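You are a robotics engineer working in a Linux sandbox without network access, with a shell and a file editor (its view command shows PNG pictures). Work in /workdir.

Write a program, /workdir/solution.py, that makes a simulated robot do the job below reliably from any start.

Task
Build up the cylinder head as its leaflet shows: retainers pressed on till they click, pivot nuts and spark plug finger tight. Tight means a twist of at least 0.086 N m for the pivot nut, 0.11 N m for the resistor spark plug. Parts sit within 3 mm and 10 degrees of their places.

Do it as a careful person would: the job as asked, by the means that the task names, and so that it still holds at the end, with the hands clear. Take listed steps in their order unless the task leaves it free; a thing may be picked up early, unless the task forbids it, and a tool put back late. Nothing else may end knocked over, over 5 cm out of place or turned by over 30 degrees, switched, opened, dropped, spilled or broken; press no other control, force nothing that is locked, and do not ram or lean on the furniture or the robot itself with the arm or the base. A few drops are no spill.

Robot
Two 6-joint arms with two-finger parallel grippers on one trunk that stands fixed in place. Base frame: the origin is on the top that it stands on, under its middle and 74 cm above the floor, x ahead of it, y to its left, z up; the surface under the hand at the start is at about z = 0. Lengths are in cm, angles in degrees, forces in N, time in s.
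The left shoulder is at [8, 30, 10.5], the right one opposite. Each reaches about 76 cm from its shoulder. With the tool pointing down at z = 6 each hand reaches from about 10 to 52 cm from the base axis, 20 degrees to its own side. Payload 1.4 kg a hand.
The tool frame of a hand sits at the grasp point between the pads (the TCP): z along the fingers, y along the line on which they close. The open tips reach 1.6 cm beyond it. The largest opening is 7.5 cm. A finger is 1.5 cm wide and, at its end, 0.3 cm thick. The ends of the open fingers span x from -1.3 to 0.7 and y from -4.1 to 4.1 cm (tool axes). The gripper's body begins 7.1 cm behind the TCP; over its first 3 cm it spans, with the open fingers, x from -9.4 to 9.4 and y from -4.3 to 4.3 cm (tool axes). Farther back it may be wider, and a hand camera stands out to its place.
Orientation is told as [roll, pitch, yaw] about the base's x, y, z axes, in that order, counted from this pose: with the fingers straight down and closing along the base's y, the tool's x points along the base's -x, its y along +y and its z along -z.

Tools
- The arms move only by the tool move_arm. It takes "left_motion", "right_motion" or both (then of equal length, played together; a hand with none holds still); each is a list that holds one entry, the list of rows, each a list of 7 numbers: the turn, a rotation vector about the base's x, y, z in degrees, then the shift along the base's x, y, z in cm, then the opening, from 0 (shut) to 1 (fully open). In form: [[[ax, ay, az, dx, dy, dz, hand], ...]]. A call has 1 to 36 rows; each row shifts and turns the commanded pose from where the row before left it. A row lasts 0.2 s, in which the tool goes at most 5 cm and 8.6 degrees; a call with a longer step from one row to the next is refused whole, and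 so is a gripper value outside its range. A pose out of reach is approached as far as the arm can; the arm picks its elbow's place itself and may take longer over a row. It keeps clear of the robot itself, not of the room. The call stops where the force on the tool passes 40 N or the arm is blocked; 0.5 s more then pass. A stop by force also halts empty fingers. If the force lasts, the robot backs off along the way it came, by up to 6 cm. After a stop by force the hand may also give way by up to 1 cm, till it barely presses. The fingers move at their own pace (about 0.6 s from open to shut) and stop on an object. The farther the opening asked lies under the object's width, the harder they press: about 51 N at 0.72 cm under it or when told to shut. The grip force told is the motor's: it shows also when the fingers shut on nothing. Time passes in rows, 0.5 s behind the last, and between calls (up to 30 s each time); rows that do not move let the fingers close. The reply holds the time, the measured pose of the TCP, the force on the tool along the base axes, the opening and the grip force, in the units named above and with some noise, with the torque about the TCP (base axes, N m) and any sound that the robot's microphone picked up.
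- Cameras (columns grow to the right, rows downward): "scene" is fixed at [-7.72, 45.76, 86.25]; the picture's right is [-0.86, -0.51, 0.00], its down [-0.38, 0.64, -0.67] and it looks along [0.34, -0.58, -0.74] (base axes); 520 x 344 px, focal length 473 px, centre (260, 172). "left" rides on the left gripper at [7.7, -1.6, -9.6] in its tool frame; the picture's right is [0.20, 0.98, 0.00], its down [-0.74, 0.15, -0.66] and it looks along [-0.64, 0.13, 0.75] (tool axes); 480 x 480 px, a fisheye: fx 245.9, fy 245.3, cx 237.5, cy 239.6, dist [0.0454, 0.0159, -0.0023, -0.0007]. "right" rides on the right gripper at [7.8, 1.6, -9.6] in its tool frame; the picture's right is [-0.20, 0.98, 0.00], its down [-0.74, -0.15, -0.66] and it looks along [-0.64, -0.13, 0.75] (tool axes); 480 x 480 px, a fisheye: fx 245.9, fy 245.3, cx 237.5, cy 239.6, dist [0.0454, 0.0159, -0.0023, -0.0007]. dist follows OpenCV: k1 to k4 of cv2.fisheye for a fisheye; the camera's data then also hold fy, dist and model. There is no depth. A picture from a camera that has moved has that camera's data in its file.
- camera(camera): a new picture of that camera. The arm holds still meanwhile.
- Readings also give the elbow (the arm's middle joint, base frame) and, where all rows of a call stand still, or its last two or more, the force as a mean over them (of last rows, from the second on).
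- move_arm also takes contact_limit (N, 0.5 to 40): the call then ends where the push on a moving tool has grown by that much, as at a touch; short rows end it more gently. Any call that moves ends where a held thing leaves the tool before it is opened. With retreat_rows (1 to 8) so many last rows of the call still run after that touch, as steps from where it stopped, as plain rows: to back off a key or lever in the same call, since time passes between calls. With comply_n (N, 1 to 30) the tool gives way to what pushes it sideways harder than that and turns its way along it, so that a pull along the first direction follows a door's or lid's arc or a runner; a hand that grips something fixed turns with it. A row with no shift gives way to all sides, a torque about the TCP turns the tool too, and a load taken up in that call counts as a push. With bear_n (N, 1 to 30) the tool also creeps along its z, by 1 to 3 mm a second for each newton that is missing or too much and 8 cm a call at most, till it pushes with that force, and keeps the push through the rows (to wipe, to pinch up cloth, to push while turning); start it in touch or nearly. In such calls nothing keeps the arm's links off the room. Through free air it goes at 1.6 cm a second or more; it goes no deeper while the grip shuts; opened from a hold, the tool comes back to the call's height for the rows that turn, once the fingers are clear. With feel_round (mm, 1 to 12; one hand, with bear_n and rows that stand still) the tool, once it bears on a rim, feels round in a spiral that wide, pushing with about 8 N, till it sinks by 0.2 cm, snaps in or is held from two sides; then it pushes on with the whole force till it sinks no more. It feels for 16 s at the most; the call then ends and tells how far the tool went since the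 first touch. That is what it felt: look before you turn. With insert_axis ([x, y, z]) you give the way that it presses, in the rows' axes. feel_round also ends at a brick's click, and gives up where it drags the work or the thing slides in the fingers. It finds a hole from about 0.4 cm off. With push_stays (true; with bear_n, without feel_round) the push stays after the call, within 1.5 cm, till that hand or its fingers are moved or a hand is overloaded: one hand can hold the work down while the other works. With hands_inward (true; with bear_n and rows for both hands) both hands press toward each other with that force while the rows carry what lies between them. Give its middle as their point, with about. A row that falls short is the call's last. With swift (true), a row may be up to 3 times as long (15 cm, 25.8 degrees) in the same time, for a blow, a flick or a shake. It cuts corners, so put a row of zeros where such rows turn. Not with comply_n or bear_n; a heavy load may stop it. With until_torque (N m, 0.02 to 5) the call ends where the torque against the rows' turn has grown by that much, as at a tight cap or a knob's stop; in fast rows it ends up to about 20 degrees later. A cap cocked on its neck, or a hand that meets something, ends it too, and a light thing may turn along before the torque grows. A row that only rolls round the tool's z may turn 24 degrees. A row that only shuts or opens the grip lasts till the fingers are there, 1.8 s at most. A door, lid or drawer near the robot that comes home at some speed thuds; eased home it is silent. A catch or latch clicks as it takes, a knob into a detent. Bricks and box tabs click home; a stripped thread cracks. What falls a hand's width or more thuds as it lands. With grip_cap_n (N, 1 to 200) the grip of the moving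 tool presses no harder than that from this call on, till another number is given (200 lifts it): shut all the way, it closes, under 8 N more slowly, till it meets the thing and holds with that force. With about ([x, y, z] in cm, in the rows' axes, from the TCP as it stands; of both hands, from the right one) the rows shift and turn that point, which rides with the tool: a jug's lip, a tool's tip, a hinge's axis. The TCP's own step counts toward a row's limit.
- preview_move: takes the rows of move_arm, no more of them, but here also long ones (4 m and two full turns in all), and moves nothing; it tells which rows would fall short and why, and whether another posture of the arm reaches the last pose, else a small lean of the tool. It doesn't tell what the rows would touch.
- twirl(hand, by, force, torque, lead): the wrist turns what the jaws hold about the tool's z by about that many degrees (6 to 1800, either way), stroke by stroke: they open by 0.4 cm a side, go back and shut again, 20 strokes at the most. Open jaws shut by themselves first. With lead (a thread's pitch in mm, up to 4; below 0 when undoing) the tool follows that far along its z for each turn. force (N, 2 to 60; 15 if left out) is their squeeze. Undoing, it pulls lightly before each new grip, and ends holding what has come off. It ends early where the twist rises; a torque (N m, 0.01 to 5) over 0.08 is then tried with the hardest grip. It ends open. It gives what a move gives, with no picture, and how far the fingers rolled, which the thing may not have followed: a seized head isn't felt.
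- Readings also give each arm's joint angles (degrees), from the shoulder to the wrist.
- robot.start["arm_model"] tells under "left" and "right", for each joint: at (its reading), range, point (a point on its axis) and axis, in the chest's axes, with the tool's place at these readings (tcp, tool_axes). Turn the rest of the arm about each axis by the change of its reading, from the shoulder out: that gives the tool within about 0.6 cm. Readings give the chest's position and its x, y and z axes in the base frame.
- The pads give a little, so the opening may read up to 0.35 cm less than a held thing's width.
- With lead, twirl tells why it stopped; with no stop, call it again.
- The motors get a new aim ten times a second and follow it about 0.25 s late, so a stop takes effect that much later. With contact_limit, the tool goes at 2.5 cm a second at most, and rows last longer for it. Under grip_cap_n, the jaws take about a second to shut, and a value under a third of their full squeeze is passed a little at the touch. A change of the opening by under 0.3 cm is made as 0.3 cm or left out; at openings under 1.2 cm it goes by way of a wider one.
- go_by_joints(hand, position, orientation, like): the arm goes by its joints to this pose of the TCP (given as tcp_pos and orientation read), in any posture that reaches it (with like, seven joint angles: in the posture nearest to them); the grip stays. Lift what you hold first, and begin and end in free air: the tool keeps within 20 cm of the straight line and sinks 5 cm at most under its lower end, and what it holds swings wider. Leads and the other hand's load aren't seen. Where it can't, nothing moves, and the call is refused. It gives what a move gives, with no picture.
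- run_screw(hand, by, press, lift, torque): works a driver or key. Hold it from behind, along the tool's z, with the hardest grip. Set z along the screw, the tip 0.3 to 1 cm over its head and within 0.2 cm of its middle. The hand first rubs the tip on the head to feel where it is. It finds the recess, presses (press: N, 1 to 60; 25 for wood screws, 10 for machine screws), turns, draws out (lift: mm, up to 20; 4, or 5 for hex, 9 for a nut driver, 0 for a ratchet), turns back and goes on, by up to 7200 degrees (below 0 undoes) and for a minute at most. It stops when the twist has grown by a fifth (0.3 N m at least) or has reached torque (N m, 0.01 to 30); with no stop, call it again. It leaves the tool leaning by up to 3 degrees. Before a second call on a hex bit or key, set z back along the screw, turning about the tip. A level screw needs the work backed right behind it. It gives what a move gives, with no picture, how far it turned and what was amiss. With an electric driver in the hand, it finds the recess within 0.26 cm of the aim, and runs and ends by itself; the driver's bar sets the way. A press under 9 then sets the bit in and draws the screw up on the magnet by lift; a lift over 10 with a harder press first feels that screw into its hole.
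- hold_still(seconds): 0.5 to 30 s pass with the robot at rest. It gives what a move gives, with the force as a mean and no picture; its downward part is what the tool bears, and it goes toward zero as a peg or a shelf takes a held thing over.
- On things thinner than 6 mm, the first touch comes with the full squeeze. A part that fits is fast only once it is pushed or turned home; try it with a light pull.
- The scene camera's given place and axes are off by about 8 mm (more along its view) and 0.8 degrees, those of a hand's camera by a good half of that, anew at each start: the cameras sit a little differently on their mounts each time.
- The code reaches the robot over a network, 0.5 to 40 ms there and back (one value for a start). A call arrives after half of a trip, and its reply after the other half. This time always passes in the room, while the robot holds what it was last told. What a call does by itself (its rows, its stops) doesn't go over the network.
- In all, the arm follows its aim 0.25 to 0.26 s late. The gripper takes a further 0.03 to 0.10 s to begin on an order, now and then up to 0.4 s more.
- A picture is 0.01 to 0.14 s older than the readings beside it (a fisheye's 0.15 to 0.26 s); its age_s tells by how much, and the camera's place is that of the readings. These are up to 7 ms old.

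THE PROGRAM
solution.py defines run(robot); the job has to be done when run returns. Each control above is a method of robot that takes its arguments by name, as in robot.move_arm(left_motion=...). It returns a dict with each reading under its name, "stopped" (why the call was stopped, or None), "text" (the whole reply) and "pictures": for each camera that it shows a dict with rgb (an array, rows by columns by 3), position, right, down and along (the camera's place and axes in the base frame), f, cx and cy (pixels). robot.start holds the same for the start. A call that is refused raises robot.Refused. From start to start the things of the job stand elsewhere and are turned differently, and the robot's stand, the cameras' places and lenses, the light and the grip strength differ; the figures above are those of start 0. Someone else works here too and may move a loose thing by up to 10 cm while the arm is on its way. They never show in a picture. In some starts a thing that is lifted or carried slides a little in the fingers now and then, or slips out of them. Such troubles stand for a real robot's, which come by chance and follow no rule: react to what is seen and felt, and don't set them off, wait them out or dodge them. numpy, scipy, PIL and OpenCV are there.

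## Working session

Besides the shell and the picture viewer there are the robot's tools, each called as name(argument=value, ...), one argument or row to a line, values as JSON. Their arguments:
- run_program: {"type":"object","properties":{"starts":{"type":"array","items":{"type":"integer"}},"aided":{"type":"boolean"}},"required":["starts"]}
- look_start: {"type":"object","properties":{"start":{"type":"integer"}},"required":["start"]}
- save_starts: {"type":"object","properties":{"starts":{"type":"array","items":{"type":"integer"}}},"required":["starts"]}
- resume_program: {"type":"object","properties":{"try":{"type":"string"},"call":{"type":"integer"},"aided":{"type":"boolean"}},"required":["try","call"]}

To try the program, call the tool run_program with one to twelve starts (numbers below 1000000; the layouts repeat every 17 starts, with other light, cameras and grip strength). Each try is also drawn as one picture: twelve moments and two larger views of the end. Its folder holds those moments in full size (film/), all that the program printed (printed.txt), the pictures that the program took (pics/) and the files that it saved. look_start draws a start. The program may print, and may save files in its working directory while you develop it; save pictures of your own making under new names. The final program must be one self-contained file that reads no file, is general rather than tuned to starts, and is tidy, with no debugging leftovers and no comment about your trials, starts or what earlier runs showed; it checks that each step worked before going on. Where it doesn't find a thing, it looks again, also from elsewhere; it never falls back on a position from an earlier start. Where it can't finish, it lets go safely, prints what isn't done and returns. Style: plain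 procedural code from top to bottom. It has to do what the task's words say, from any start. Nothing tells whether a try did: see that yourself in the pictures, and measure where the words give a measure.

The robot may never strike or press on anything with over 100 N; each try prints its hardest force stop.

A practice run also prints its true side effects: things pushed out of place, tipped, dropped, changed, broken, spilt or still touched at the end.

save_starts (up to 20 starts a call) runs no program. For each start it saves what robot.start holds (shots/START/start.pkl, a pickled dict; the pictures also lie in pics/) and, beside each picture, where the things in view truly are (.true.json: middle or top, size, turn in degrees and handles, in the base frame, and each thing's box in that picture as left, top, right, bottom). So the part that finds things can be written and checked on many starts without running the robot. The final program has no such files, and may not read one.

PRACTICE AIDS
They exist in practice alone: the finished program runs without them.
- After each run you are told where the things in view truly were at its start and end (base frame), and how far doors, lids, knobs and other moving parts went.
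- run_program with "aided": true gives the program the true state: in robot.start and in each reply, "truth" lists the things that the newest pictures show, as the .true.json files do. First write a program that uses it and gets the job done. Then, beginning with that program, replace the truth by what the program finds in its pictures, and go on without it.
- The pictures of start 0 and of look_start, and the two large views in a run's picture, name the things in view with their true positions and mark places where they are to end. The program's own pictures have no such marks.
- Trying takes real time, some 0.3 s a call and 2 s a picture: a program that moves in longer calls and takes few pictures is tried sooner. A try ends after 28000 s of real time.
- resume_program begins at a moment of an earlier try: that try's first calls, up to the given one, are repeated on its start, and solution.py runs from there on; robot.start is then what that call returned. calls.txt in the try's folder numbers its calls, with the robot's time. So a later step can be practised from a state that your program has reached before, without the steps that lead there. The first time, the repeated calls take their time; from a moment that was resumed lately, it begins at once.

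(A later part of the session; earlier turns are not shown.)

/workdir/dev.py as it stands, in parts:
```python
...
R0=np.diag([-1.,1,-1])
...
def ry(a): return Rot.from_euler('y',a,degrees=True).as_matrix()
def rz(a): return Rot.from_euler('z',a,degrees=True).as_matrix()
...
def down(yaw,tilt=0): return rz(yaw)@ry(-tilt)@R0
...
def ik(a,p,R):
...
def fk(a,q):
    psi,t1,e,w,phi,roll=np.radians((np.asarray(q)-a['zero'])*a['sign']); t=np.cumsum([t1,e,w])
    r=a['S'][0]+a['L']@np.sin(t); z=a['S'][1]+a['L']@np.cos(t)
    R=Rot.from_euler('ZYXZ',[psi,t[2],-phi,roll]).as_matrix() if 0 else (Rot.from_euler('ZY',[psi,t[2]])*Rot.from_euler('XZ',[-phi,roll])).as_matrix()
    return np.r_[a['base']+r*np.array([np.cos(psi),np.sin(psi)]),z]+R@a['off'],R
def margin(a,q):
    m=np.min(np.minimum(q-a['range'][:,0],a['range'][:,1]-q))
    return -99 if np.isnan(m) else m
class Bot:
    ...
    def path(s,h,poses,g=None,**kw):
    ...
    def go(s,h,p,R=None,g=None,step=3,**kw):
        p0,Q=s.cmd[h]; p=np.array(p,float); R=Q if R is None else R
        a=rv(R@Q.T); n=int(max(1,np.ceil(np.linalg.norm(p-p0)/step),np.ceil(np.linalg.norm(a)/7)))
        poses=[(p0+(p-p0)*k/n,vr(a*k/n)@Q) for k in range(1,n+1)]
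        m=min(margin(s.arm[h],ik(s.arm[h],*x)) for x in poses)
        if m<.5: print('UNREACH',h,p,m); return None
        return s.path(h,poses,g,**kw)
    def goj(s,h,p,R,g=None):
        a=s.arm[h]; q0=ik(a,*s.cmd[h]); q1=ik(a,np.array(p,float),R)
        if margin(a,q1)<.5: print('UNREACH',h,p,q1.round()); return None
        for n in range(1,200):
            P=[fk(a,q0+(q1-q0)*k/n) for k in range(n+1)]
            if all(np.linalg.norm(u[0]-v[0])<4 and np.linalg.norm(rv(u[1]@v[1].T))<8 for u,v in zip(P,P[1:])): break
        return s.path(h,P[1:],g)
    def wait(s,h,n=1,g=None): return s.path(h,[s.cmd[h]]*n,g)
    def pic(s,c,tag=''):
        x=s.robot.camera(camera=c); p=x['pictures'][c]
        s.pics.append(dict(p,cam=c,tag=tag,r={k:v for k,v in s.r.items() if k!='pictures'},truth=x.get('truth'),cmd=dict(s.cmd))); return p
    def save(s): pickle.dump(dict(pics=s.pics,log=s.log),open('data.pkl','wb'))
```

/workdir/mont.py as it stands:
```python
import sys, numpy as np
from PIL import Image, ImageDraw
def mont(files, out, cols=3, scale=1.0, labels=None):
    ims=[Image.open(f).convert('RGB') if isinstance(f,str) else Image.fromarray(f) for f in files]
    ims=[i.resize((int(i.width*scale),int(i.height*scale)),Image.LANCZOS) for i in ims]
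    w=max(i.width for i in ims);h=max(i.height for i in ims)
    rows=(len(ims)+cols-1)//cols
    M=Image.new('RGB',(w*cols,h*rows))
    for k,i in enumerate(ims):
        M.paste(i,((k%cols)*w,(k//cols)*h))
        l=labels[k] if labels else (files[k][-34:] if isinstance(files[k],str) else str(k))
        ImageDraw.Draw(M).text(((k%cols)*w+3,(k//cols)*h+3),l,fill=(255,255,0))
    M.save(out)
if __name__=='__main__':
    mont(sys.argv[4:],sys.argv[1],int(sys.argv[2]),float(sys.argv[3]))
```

```bash
cd /workdir; cat > solution.py <<'E'
import sys; sys.path.insert(0,'/workdir')
from dev import *
def run(robot):
    b=Bot(robot); h='left'
    b.goj(h,[36,30,22],down(0,25))
    b.pic('scene')
    for p,yaw,t in [([36,18,19],0,18),([33,18,18],0,12),([30,18,17],0,6),([38,18,20],0,25),([42,18,21],0,30),
                    ([35,12,18],-60,14),([35,17,17.5],-90,8),([35,22,17.5],-90,8),([35,20,17.5],70,8),([35,14,17.5],70,8),([38,24,18],40,15)]:
        R=down(0,t) if yaw==0 else rz(-22)@ry(-t)@rz(22+yaw)@R0
        if b.goj(h,p,R): b.pic(h,str((p,yaw,t)))
    b.goj(h,[40,22,23],down(0,35))
    for p,t in [([57,30,26],65),([57,22,26],65),([57,14,26],65),([57,8,26],65)]:
        if b.goj(h,p,down(0,t)): b.pic(h,str((p,t)))
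    b.goj(h,[40,22,23],down(0,35))
    b.save()
E
```

```text
(no output)
```

run_program(
  starts=[1],
  aided=true,
)

```text
start 1: the program ran to its end; ended at 26 s after 34 calls; force stops 0; side effects: none; picture: runs/004_start1/film.png
truly, at the start (base frame, cm): push rod guide middle [26.9, 3.1, 0.8], turned 12.0 degrees; valve spring middle [38.3, 35.2, 1.5], turned 62.0 degrees; push rod middle [41.1, 0.3, 6.1], turned -90.0 degrees; rocker arm middle [27.1, -20.9, 0.9], turned -8.0 degrees; valve spring middle [21.6, 8.5, 1.5], turned 169.0 degrees; push rod middle [41.1, -4.1, 6.1], turned -90.0 degrees; rocker arm middle [49.3, -2.1, 0.9], turned 144.0 degrees; spring retainer middle [39.2, 30.5, 0.5], turned -66.0 degrees; pivot nut middle [46.9, -9.3, 0.8], turned 4.0 degrees; spring retainer middle [47.7, 10.2, 0.5], turned -22.0 degrees; pivot nut middle [36.6, -21.7, 0.8], turned -42.0 degrees; resistor spark plug middle [48.8, 18.3, 0.9], turned -171.0 degrees; cylinder head leaflet middle [65.0, 20.7, 13.3], turned -90.0 degrees
truly, at the end (base frame, cm): push rod guide middle [26.9, 3.1, 0.8], turned 12.0 degrees; valve spring middle [38.3, 35.2, 1.5], turned 62.0 degrees; push rod middle [41.1, 0.3, 6.1], turned -90.0 degrees; rocker arm middle [27.1, -20.9, 0.9], turned -8.0 degrees; valve spring middle [21.6, 8.5, 1.5], turned 169.0 degrees; push rod middle [41.1, -4.1, 6.1], turned -90.0 degrees; rocker arm middle [49.3, -2.1, 0.9], turned 144.0 degrees; spring retainer middle [39.2, 30.5, 0.5], turned -66.0 degrees; pivot nut middle [46.9, -9.3, 0.8], turned 4.0 degrees; spring retainer middle [47.7, 10.2, 0.5], turned -22.0 degrees; pivot nut middle [36.6, -21.7, 0.8], turned -42.0 degrees; resistor spark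 plug middle [48.8, 18.3, 0.9], turned -171.0 degrees; cylinder head leaflet middle [65.0, 20.7, 13.3], turned -90.0 degrees
```

```bash
cd /workdir; cat runs/004_start1/printed.txt; cat > pv.py <<'E'
import sys,pickle,numpy as np
from mont import mont
d=pickle.load(open(sys.argv[1]+'/data.pkl','rb'))
ids=eval(sys.argv[2]); cols=int(sys.argv[3]); sc=float(sys.argv[4])
P=[d['pics'][i] for i in ids]
mont([p['rgb'][::-1,::-1].copy() if p['cam']!='scene' else p['rgb'] for p in P],sys.argv[5] if len(sys.argv)>5 else 'v/a.png',cols,sc,[f"{i} {p['tag']}" for i,p in zip(ids,P)])
E
python3 pv.py runs/004_start1 "range(0,12)" 4 0.9;  python3 pv.py runs/004_start1 "range(12,16)" 2 1.7 v/b.png
```

```text
(no output)
```

View /workdir/v/a.png

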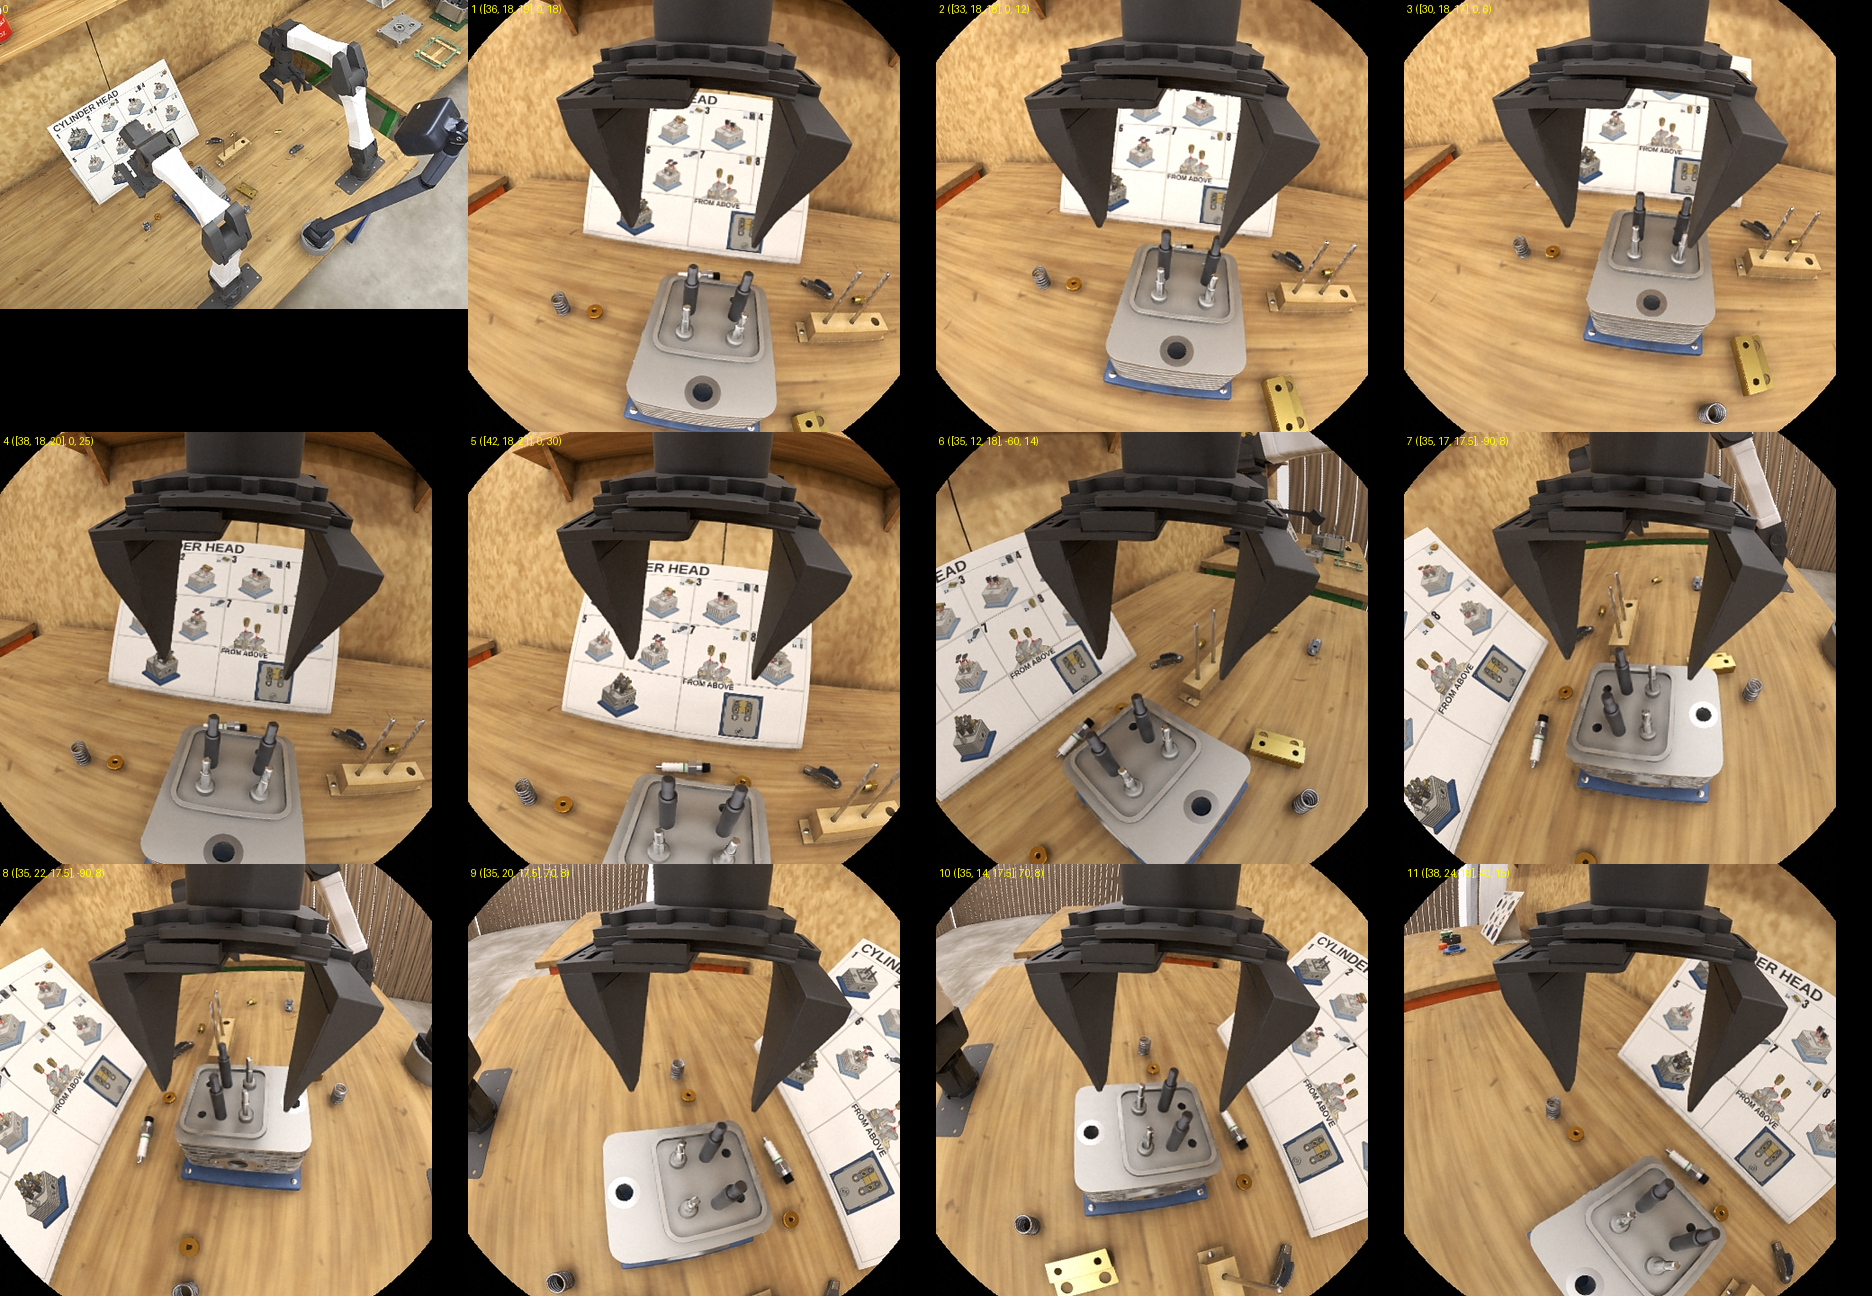

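View /workdir/v/b.png

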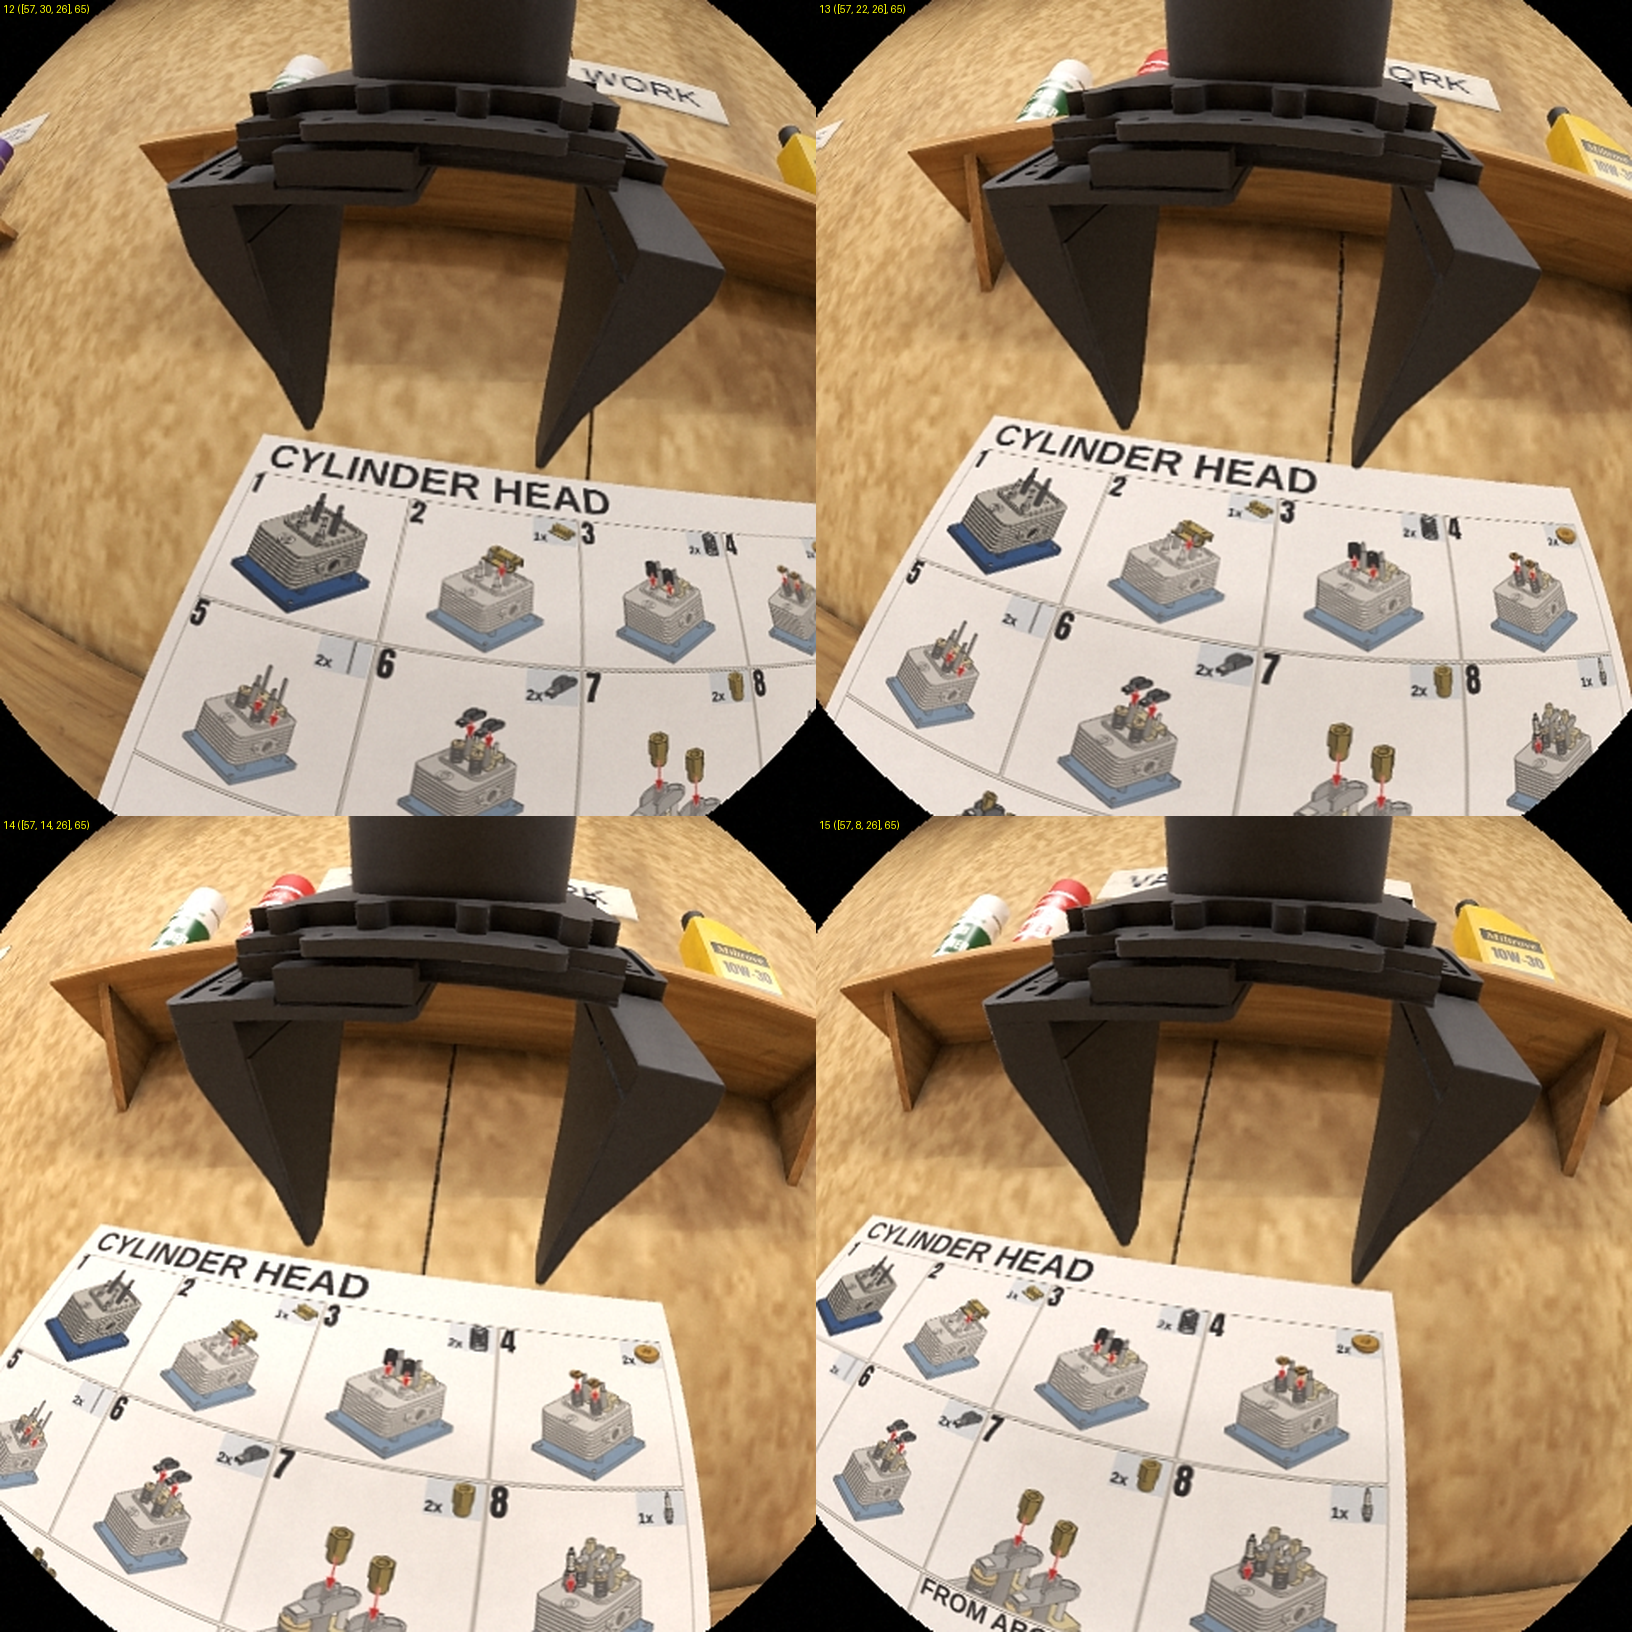

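```bash
cd /workdir; cat > zoom.py <<'E'
import sys,pickle,numpy as np,cv2
from PIL import Image,ImageDraw
def crop(rgb,cx,cy,r,S=800,grid=True,tag=''):
    # picture is shown rotated by 180; labels give the original pixel coordinates
    k=S/(2*r); M=np.array([[-k,0,S/2+k*cx],[0,-k,S/2+k*cy]])
    im=Image.fromarray(cv2.warpAffine(rgb,M,(S,S),flags=cv2.INTER_CUBIC)); D=ImageDraw.Draw(im)
    if grid:
        st=10 if r<70 else 20
        for u in range(int((cx-r)//st*st),int(cx+r),st):
            x=M[0,0]*u+M[0,2]; D.line([(x,0),(x,8)],fill=(0,255,255)); D.text((x-8,8),str(u),fill=(0,255,255))
        for v in range(int((cy-r)//st*st),int(cy+r),st):
            y=M[1,1]*v+M[1,2]; D.line([(0,y),(8,y)],fill=(0,255,255)); D.text((10,y-5),str(v),fill=(0,255,255))
    D.text((40,S-14),tag,fill=(255,255,0))
    return np.array(im)
def tile(ims,cols,out='v/a.png'):
    while len(ims)%cols: ims.append(np.zeros_like(ims[0]))
    Image.fromarray(np.vstack([np.hstack(ims[i:i+cols]) for i in range(0,len(ims),cols)])).save(out)
E
python3 - <<'E'
from zoom import *
P=pickle.load(open('runs/004_start1/data.pkl','rb'))['pics']
tile([crop(P[2]['rgb'],210,135,105),crop(P[7]['rgb'],215,165,105),crop(P[9]['rgb'],235,115,105),crop(P[4]['rgb'],215,85,90)],2)
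E
```

```text
(no output)
```

View /workdir/v/a.png

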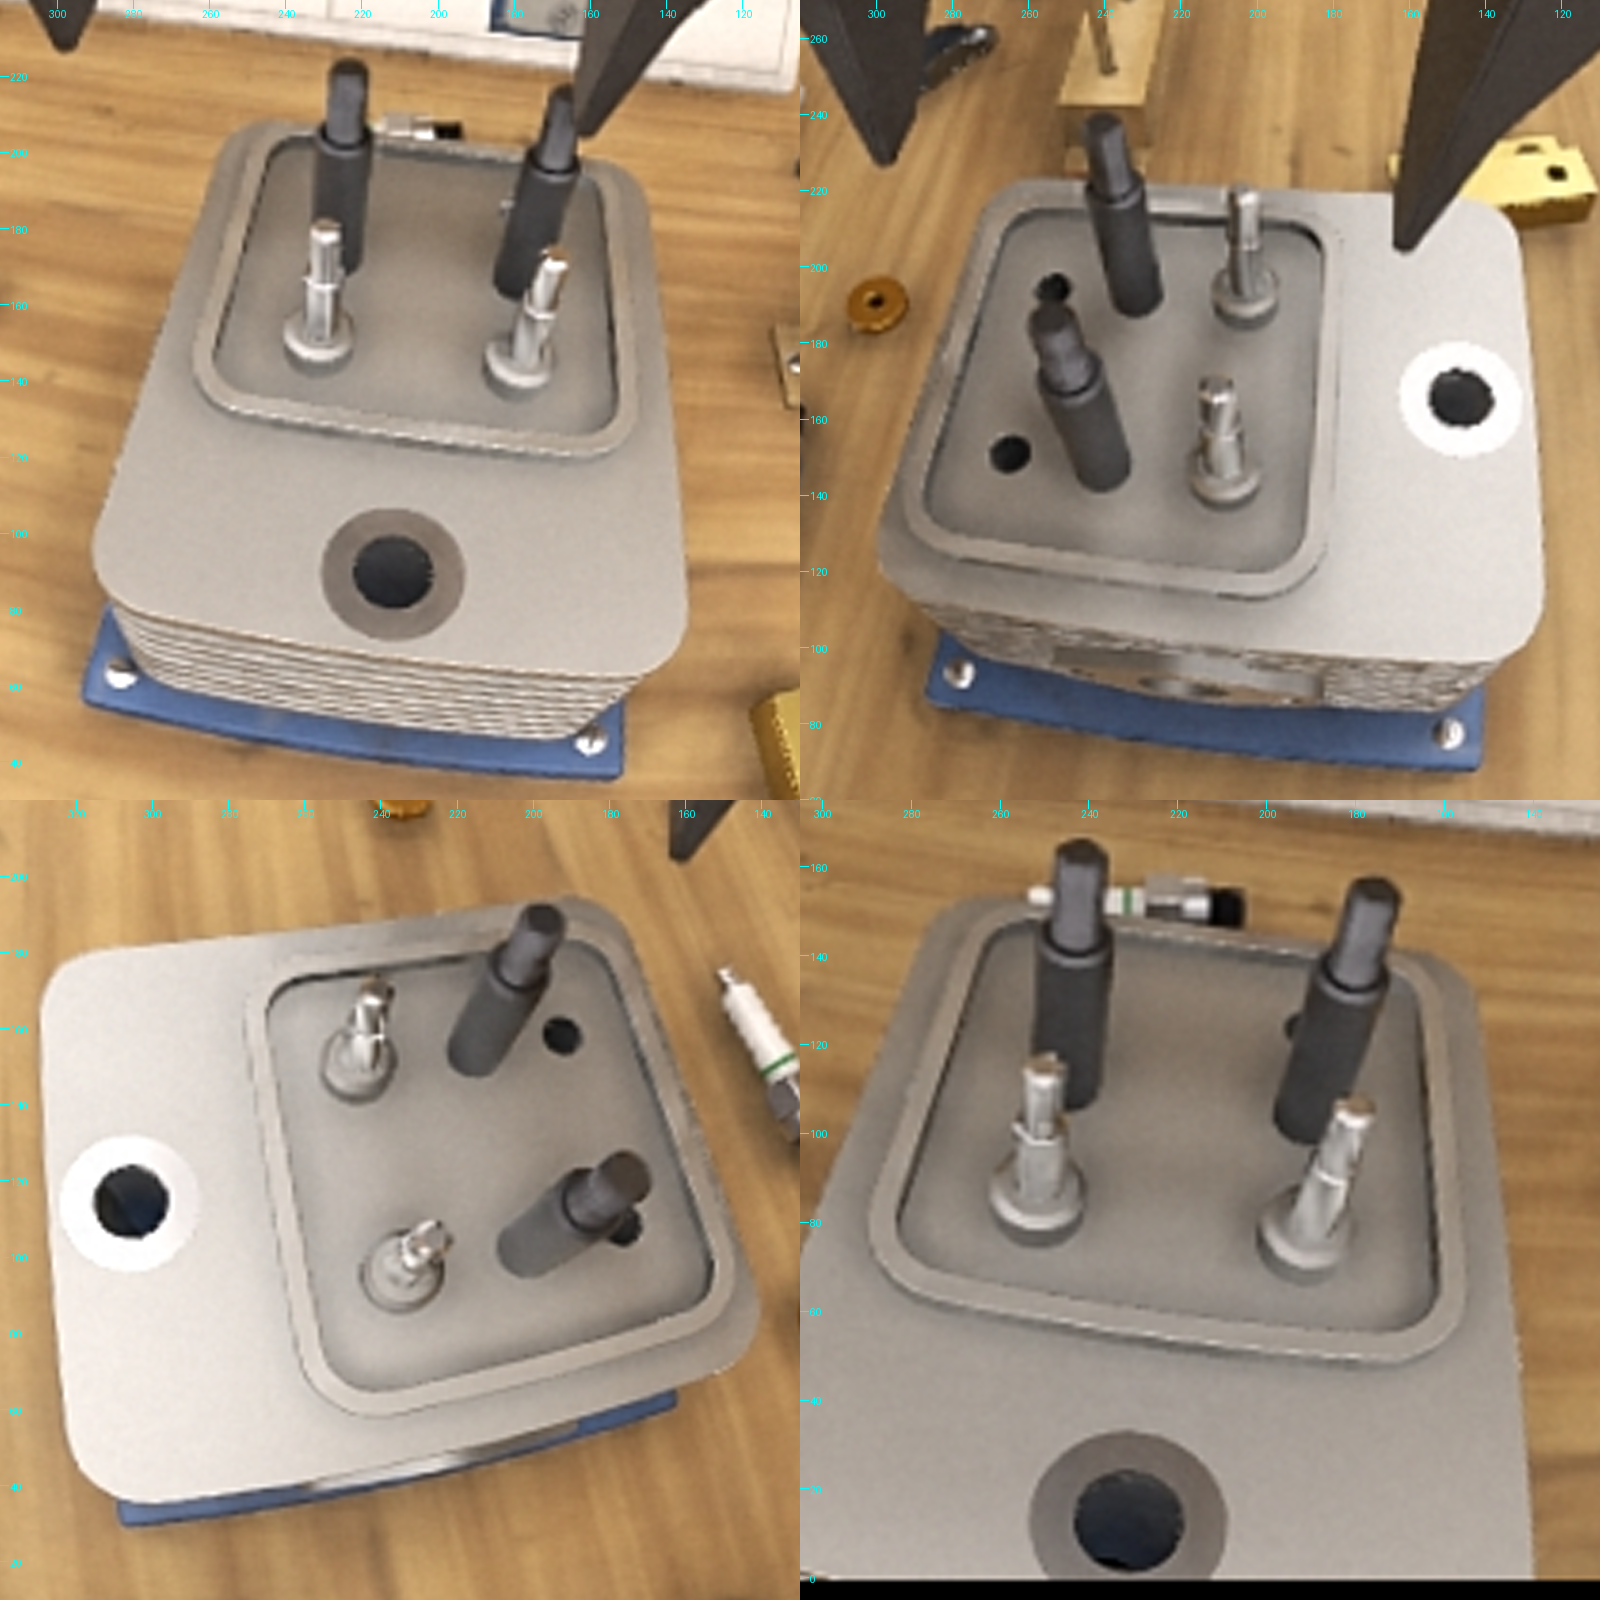

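```bash
cd /workdir; cat > solution.py <<'E'
import sys; sys.path.insert(0,'/workdir')
from dev import *
def run(robot):
    b=Bot(robot); T=robot.start['truth']
    def near(n,p): return min((t for t in T if n in t['name']),key=lambda t:np.linalg.norm(np.array(t['centre'][:2])-p))
    st=6 if abs(near('plug',[0,0])['centre'][0]-31.6)<.2 else 0
    def views(h,t,L):
        for yaw,tilt,back,z in L:
            R=down(yaw,tilt); c=np.array(t['centre']); d=np.array([np.cos(np.radians(yaw)),np.sin(np.radians(yaw)),0])
            cam=c-back*d; cam[2]=z
            p=cam-R@np.array([7.7,1.6 if h=='right' else -1.6,-9.6])
            if margin(b.arm[h],ik(b.arm[h],p,R))<2: print('skip',t['name'],yaw,tilt); continue
            b.go(h,b.cmd[h][0]*[1,1,0]+[0,0,8]); b.goj(h,p*[1,1,0]+[0,0,8],R); b.go(h,p); b.wait(h,2); b.pic(h,t['name']+str((yaw,tilt)))
    if st==6:
        h='right'; b.goj(h,[30,-32,10],down(0))
        L=lambda ys:[(y,t,k,z) for y in ys for t,k,z in [(38,5.5,6.5)]]+[(ys[0],8,0,11.5)]
        views(h,near('nut',[25,-36]),L([0,-50,-100]))
        views(h,near('rocker',[26,-24]),L([0,-45,90,50]))
        views(h,near('plug',[26,-24]),L([-26,-60,80]))
        b.go(h,b.cmd[h][0]*[1,1,0]+[0,0,8]); b.goj(h,[30,-34,12],down(0))
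        for g in (1,.6,.3,0): b.wait(h,2,g); b.pic(h,'g%s'%g); print(g,b.r['right_grip_width'])
        h='left'; b.goj(h,[30,30,10],down(0))
        views(h,near('spring',[14,10]),L([-90]))
        views(h,near('retainer',[24,8]),L([-70]))
    else:
        h='right'; b.goj(h,[25,-32,10],down(0))
        L=lambda ys:[(y,t,k,z) for y in ys for t,k,z in [(38,6.5,6.5)]]+[(ys[0],8,0,11.5)]
        views(h,near('guide',[25,-36]),L([38,80,128,170,-30]))
        b.go(h,b.cmd[h][0]*[1,1,0]+[0,0,8]); b.goj(h,[36,-36,10],down(0,10)); b.wait(h,3)
        a=b.arm[h]; q0=ik(a,*b.cmd[h]); np.set_printoptions(precision=2,suppress=True,linewidth=150)
        for j in range(6):
            print('joint',j)
            for d in [3,2.5,2,1.5,1,.5,0,-.5,-1,-1.2,-1.4,-1.6,-3,-1,0,1,1.2,0]:
                q=q0.copy(); q[j]+=d; b.path(h,[fk(a,q)]*2); print(d,b.q(h)-q0,b.r['right_force'],b.r['right_wrist_torque'])
    b.save()
E
```

```text
(no output)
```

run_program(
  starts=[6,0],
  aided=true,
)

```text
start 6: the program ran to its end; ended at 95 s after 97 calls; force stops 0; side effects: none; picture: runs/005_start6/film.png
truly, at the start (base frame, cm): push rod guide middle [42.0, 20.2, 0.8], turned -83.0 degrees; valve spring middle [14.2, 9.7, 1.5], turned -136.0 degrees; push rod middle [41.1, -9.7, 6.1], turned -90.0 degrees; rocker arm middle [24.7, -1.6, 0.9], turned -145.0 degrees; valve spring middle [36.4, 22.0, 1.5], turned -64.0 degrees; push rod middle [41.1, -14.1, 6.1], turned -90.0 degrees; rocker arm middle [26.6, -24.7, 0.9], turned -93.0 degrees; spring retainer middle [23.7, 8.0, 0.5], turned 114.0 degrees; pivot nut middle [33.2, -12.9, 0.8], turned -126.0 degrees; spring retainer middle [46.9, 4.8, 0.5], turned 124.0 degrees; pivot nut middle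 [25.3, -36.3, 0.8], turned 99.0 degrees; resistor spark plug middle [31.6, -21.2, 0.9], turned -116.0 degrees; cylinder head leaflet middle [65.2, 4.4, 13.3], turned -85.0 degrees
truly, at the end (base frame, cm): push rod guide middle [42.0, 20.2, 0.8], turned -83.0 degrees; valve spring middle [14.2, 9.7, 1.5], turned -136.0 degrees; push rod middle [41.1, -9.7, 6.1], turned -90.0 degrees; rocker arm middle [24.7, -1.6, 0.9], turned -145.0 degrees; valve spring middle [36.4, 22.0, 1.5], turned -64.0 degrees; push rod middle [41.1, -14.1, 6.1], turned -90.0 degrees; rocker arm middle [26.6, -24.7, 0.9], turned -93.0 degrees; spring retainer middle [23.7, 8.0, 0.5], turned 114.0 degrees; pivot nut middle [33.2, -12.9, 0.8], turned -126.0 degrees; spring retainer middle [46.9, 4.8, 0.5], turned 124.0 degrees; pivot nut middle [25.3, -36.3, 0.8], turned 99.0 degrees; resistor spark plug middle [31.6, -21.2, 0.9], turned -116.0 degrees; cylinder head leaflet middle [65.2, 4.4, 13.3], turned -85.0 degrees
1 7.5
0.6 4.49
0.3 2.3
0 0.0

start 0: the program ran to its end; ended at 125 s after 137 calls; force stops 0; side effects: none; picture: runs/005_start0/film.png
truly, at the start (base frame, cm): push rod guide middle [18.5, -20.9, 0.8], turned 128.0 degrees; valve spring middle [11.9, 1.8, 1.5], turned 93.0 degrees; push rod middle [36.1, -19.7, 6.1], turned -90.0 degrees; rocker arm middle [34.9, 7.4, 0.9], turned -61.0 degrees; valve spring middle [18.5, -4.7, 1.5], turned -126.0 degrees; push rod middle [36.1, -24.1, 6.1], turned -90.0 degrees; rocker arm middle [25.6, -28.9, 0.9], turned -12.0 degrees; spring retainer middle [43.2, -18.2, 0.5], turned 29.0 degrees; pivot nut middle [8.5, -3.3, 0.8], turned 129.0 degrees; spring retainer middle [37.0, 14.4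, 0.5], turned -1.0 degrees; pivot nut middle [45.9, -27.5, 0.8], turned 19.0 degrees; resistor spark plug middle [42.7, -9.3, 0.9], turned -6.0 degrees; cylinder head leaflet middle [61.7, -1.3, 13.3], turned -89.0 degrees
truly, at the end (base frame, cm): push rod guide middle [18.5, -20.9, 0.8], turned 128.0 degrees; valve spring middle [11.9, 1.8, 1.5], turned 93.0 degrees; push rod middle [36.1, -19.7, 6.1], turned -90.0 degrees; rocker arm middle [34.9, 7.4, 0.9], turned -61.0 degrees; valve spring middle [18.5, -4.7, 1.5], turned -126.0 degrees; push rod middle [36.2, -24.1, 6.1], turned -83.0 degrees; rocker arm middle [25.6, -28.9, 0.9], turned -12.0 degrees; spring retainer middle [43.2, -18.2, 0.5], turned 29.0 degrees; pivot nut middle [8.5, -3.3, 0.8], turned 129.0 degrees; spring retainer middle [37.0, 14.4, 0.5], turned -1.0 degrees; pivot nut middle [45.9, -27.5, 0.8], turned 19.0 degrees; resistor spark plug middle [42.7, -9.3, 0.9], turned -6.0 degrees; cylinder head leaflet middle [61.7, -1.3, 13.3], turned -89.0 degrees
.3, -0.4, -1.0] [-0.02, 0.02, 0.0]
0.5 [-0.14  0.31  0.22 -0.2   1.02  0.25] [0.8, -0.2, -0.5] [-0.04, -0.01, -0.04]
0 [-0.24  0.29  0.25 -0.2   0.41  0.24] [-0.7, 0.2, -1.0] [0.01, 0.0, -0.02]
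-0.5 [-0.1   0.33  0.16 -0.12  0.22  0.28] [0.2, 0.5, -0.2] [-0.04, 0.0, -0.01]
-1 [-0.16  0.26  0.2  -0.21 -0.3   0.33] [0.7, -0.1, 0.8] [-0.04, 0.01, -0.01]
-1.2 [-0.12  0.29  0.21 -0.11 -0.49  0.27] [-0.3, -0.1, -0.7] [-0.04, 0.0, -0.05]
-1.4 [-0.22  0.31  0.19 -0.12 -1.    0.27] [0.6, 0.0, -0.1] [-0.03, 0.04, -0.03]
-1.6 [-0.14  0.31  0.19 -0.11 -1.    0.24] [-0.6, -0.5, -0.6] [-0.04, 0.02, 0.0]
-3 [-0.14  0.25  0.23 -0.15 -2.33  0.24] [0.4, 0.7, -0.4] [-0.01, 0.01, -0.03]
-1 [-0.08  0.26  0.18 -0.08 -1.4   0.3 ] [-0.3, 0.7, 0.0] [0.03, -0.01, 0.04]
0 [-0.04  0.31  0.15 -0.08 -0.38  0.34] [-1.5, 0.2, -0.4] [0.03, 0.0, -0.04]
1 [-0.01  0.36  0.12 -0.07  0.55  0.37] [-1.2, 0.4, -0.3] [0.03, 0.01, 0.05]
1.2 [-0.01  0.38  0.1  -0.07  0.55  0.37] [-1.1, -0.8, -0.8] [0.05, 0.02, 0.01]
0 [-0.    0.27  0.16 -0.08  0.34  0.38] [-0.6, -0.9, 0.2] [0.03, 0.04, 0.01]
joint 5
3 [-0.09  0.27  0.15 -0.08  0.37  2.95] [-0.6, 0.5, -0.2] [-0.02, 0.01, 0.0]
2.5 [-0.13  0.28  0.12 -0.06  0.37  2.92] [0.2, -0.4, -1.0] [0.0, 0.05, 0.01]
2 [-0.13  0.29  0.11 -0.05  0.33  2.72] [-0.1, -0.1, -0.2] [-0.04, 0.02, -0.01]
1.5 [-0.18  0.26  0.14 -0.04  0.22  2.08] [-0.7, -0.3, -0.4] [-0.02, 0.03, 0.0]
1 [-0.15  0.28  0.12 -0.05  0.33  1.51] [-0.2, 0.6, 0.2] [-0.01, 0.02, 0.0]
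0.5 [-0.18  0.24  0.17 -0.14  0.26  1.2 ] [0.0, -0.7, -0.2] [-0.03, 0.02, -0.05]
0 [-0.14  0.34  0.05 -0.03  0.28  0.64] [-1.2, 0.4, -0.2] [-0.02, 0.02, 0.01]
-0.5 [-0.18  0.26  0.16 -0.16  0.24 -0.09] [-0.3, 1.2, -0.4] [-0.04, 0.0, -0.02]
-1 [-0.24  0.27  0.12 -0.22  0.16 -0.44] [-0.3, 0.1, 0.3] [-0.01, 0.02, -0.04]
-1.2 [-0.23  0.32  0.1  -0.16  0.25 -0.63] [-0.4, -0.2, -0.1] [0.0, 0.0, -0.01]
-1.4 [-0.16  0.32  0.1  -0.17  0.31 -0.85] [-1.2, 0.5, -0.8] [-0.02, -0.02, -0.01]
-1.6 [-0.13  0.22  0.21 -0.29  0.29 -0.83] [0.2, 0.0, -0.5] [0.02, 0.01, -0.02]
-3 [-0.23  0.22  0.16 -0.24  0.22 -2.4 ] [-0.2, -0.1, -0.2] [-0.05, -0.01, 0.01]
-1 [-0.19  0.24  0.19 -0.25  0.15 -1.08] [0.7, 0.2, -0.1] [0.02, 0.0, 0.05]
0 [-0.05  0.23  0.17 -0.45  0.25 -0.25] [0.4, -0.3, -0.3] [-0.02, 0.01, 0.04]
1 [-0.11  0.24  0.16 -0.24  0.22  1.07] [-1.1, -0.2, -0.9] [0.02, -0.03, -0.01]
1.2 [-0.11  0.24  0.16 -0.24  0.22  1.07] [-1.5, 0.2, -0.6] [-0.04, -0.01, 0.07]
0 [-0.12  0.24  0.16 -0.24  0.25  0.66] [0.9, 1.3, 0.3] [-0.01, -0.03, -0.01]
```

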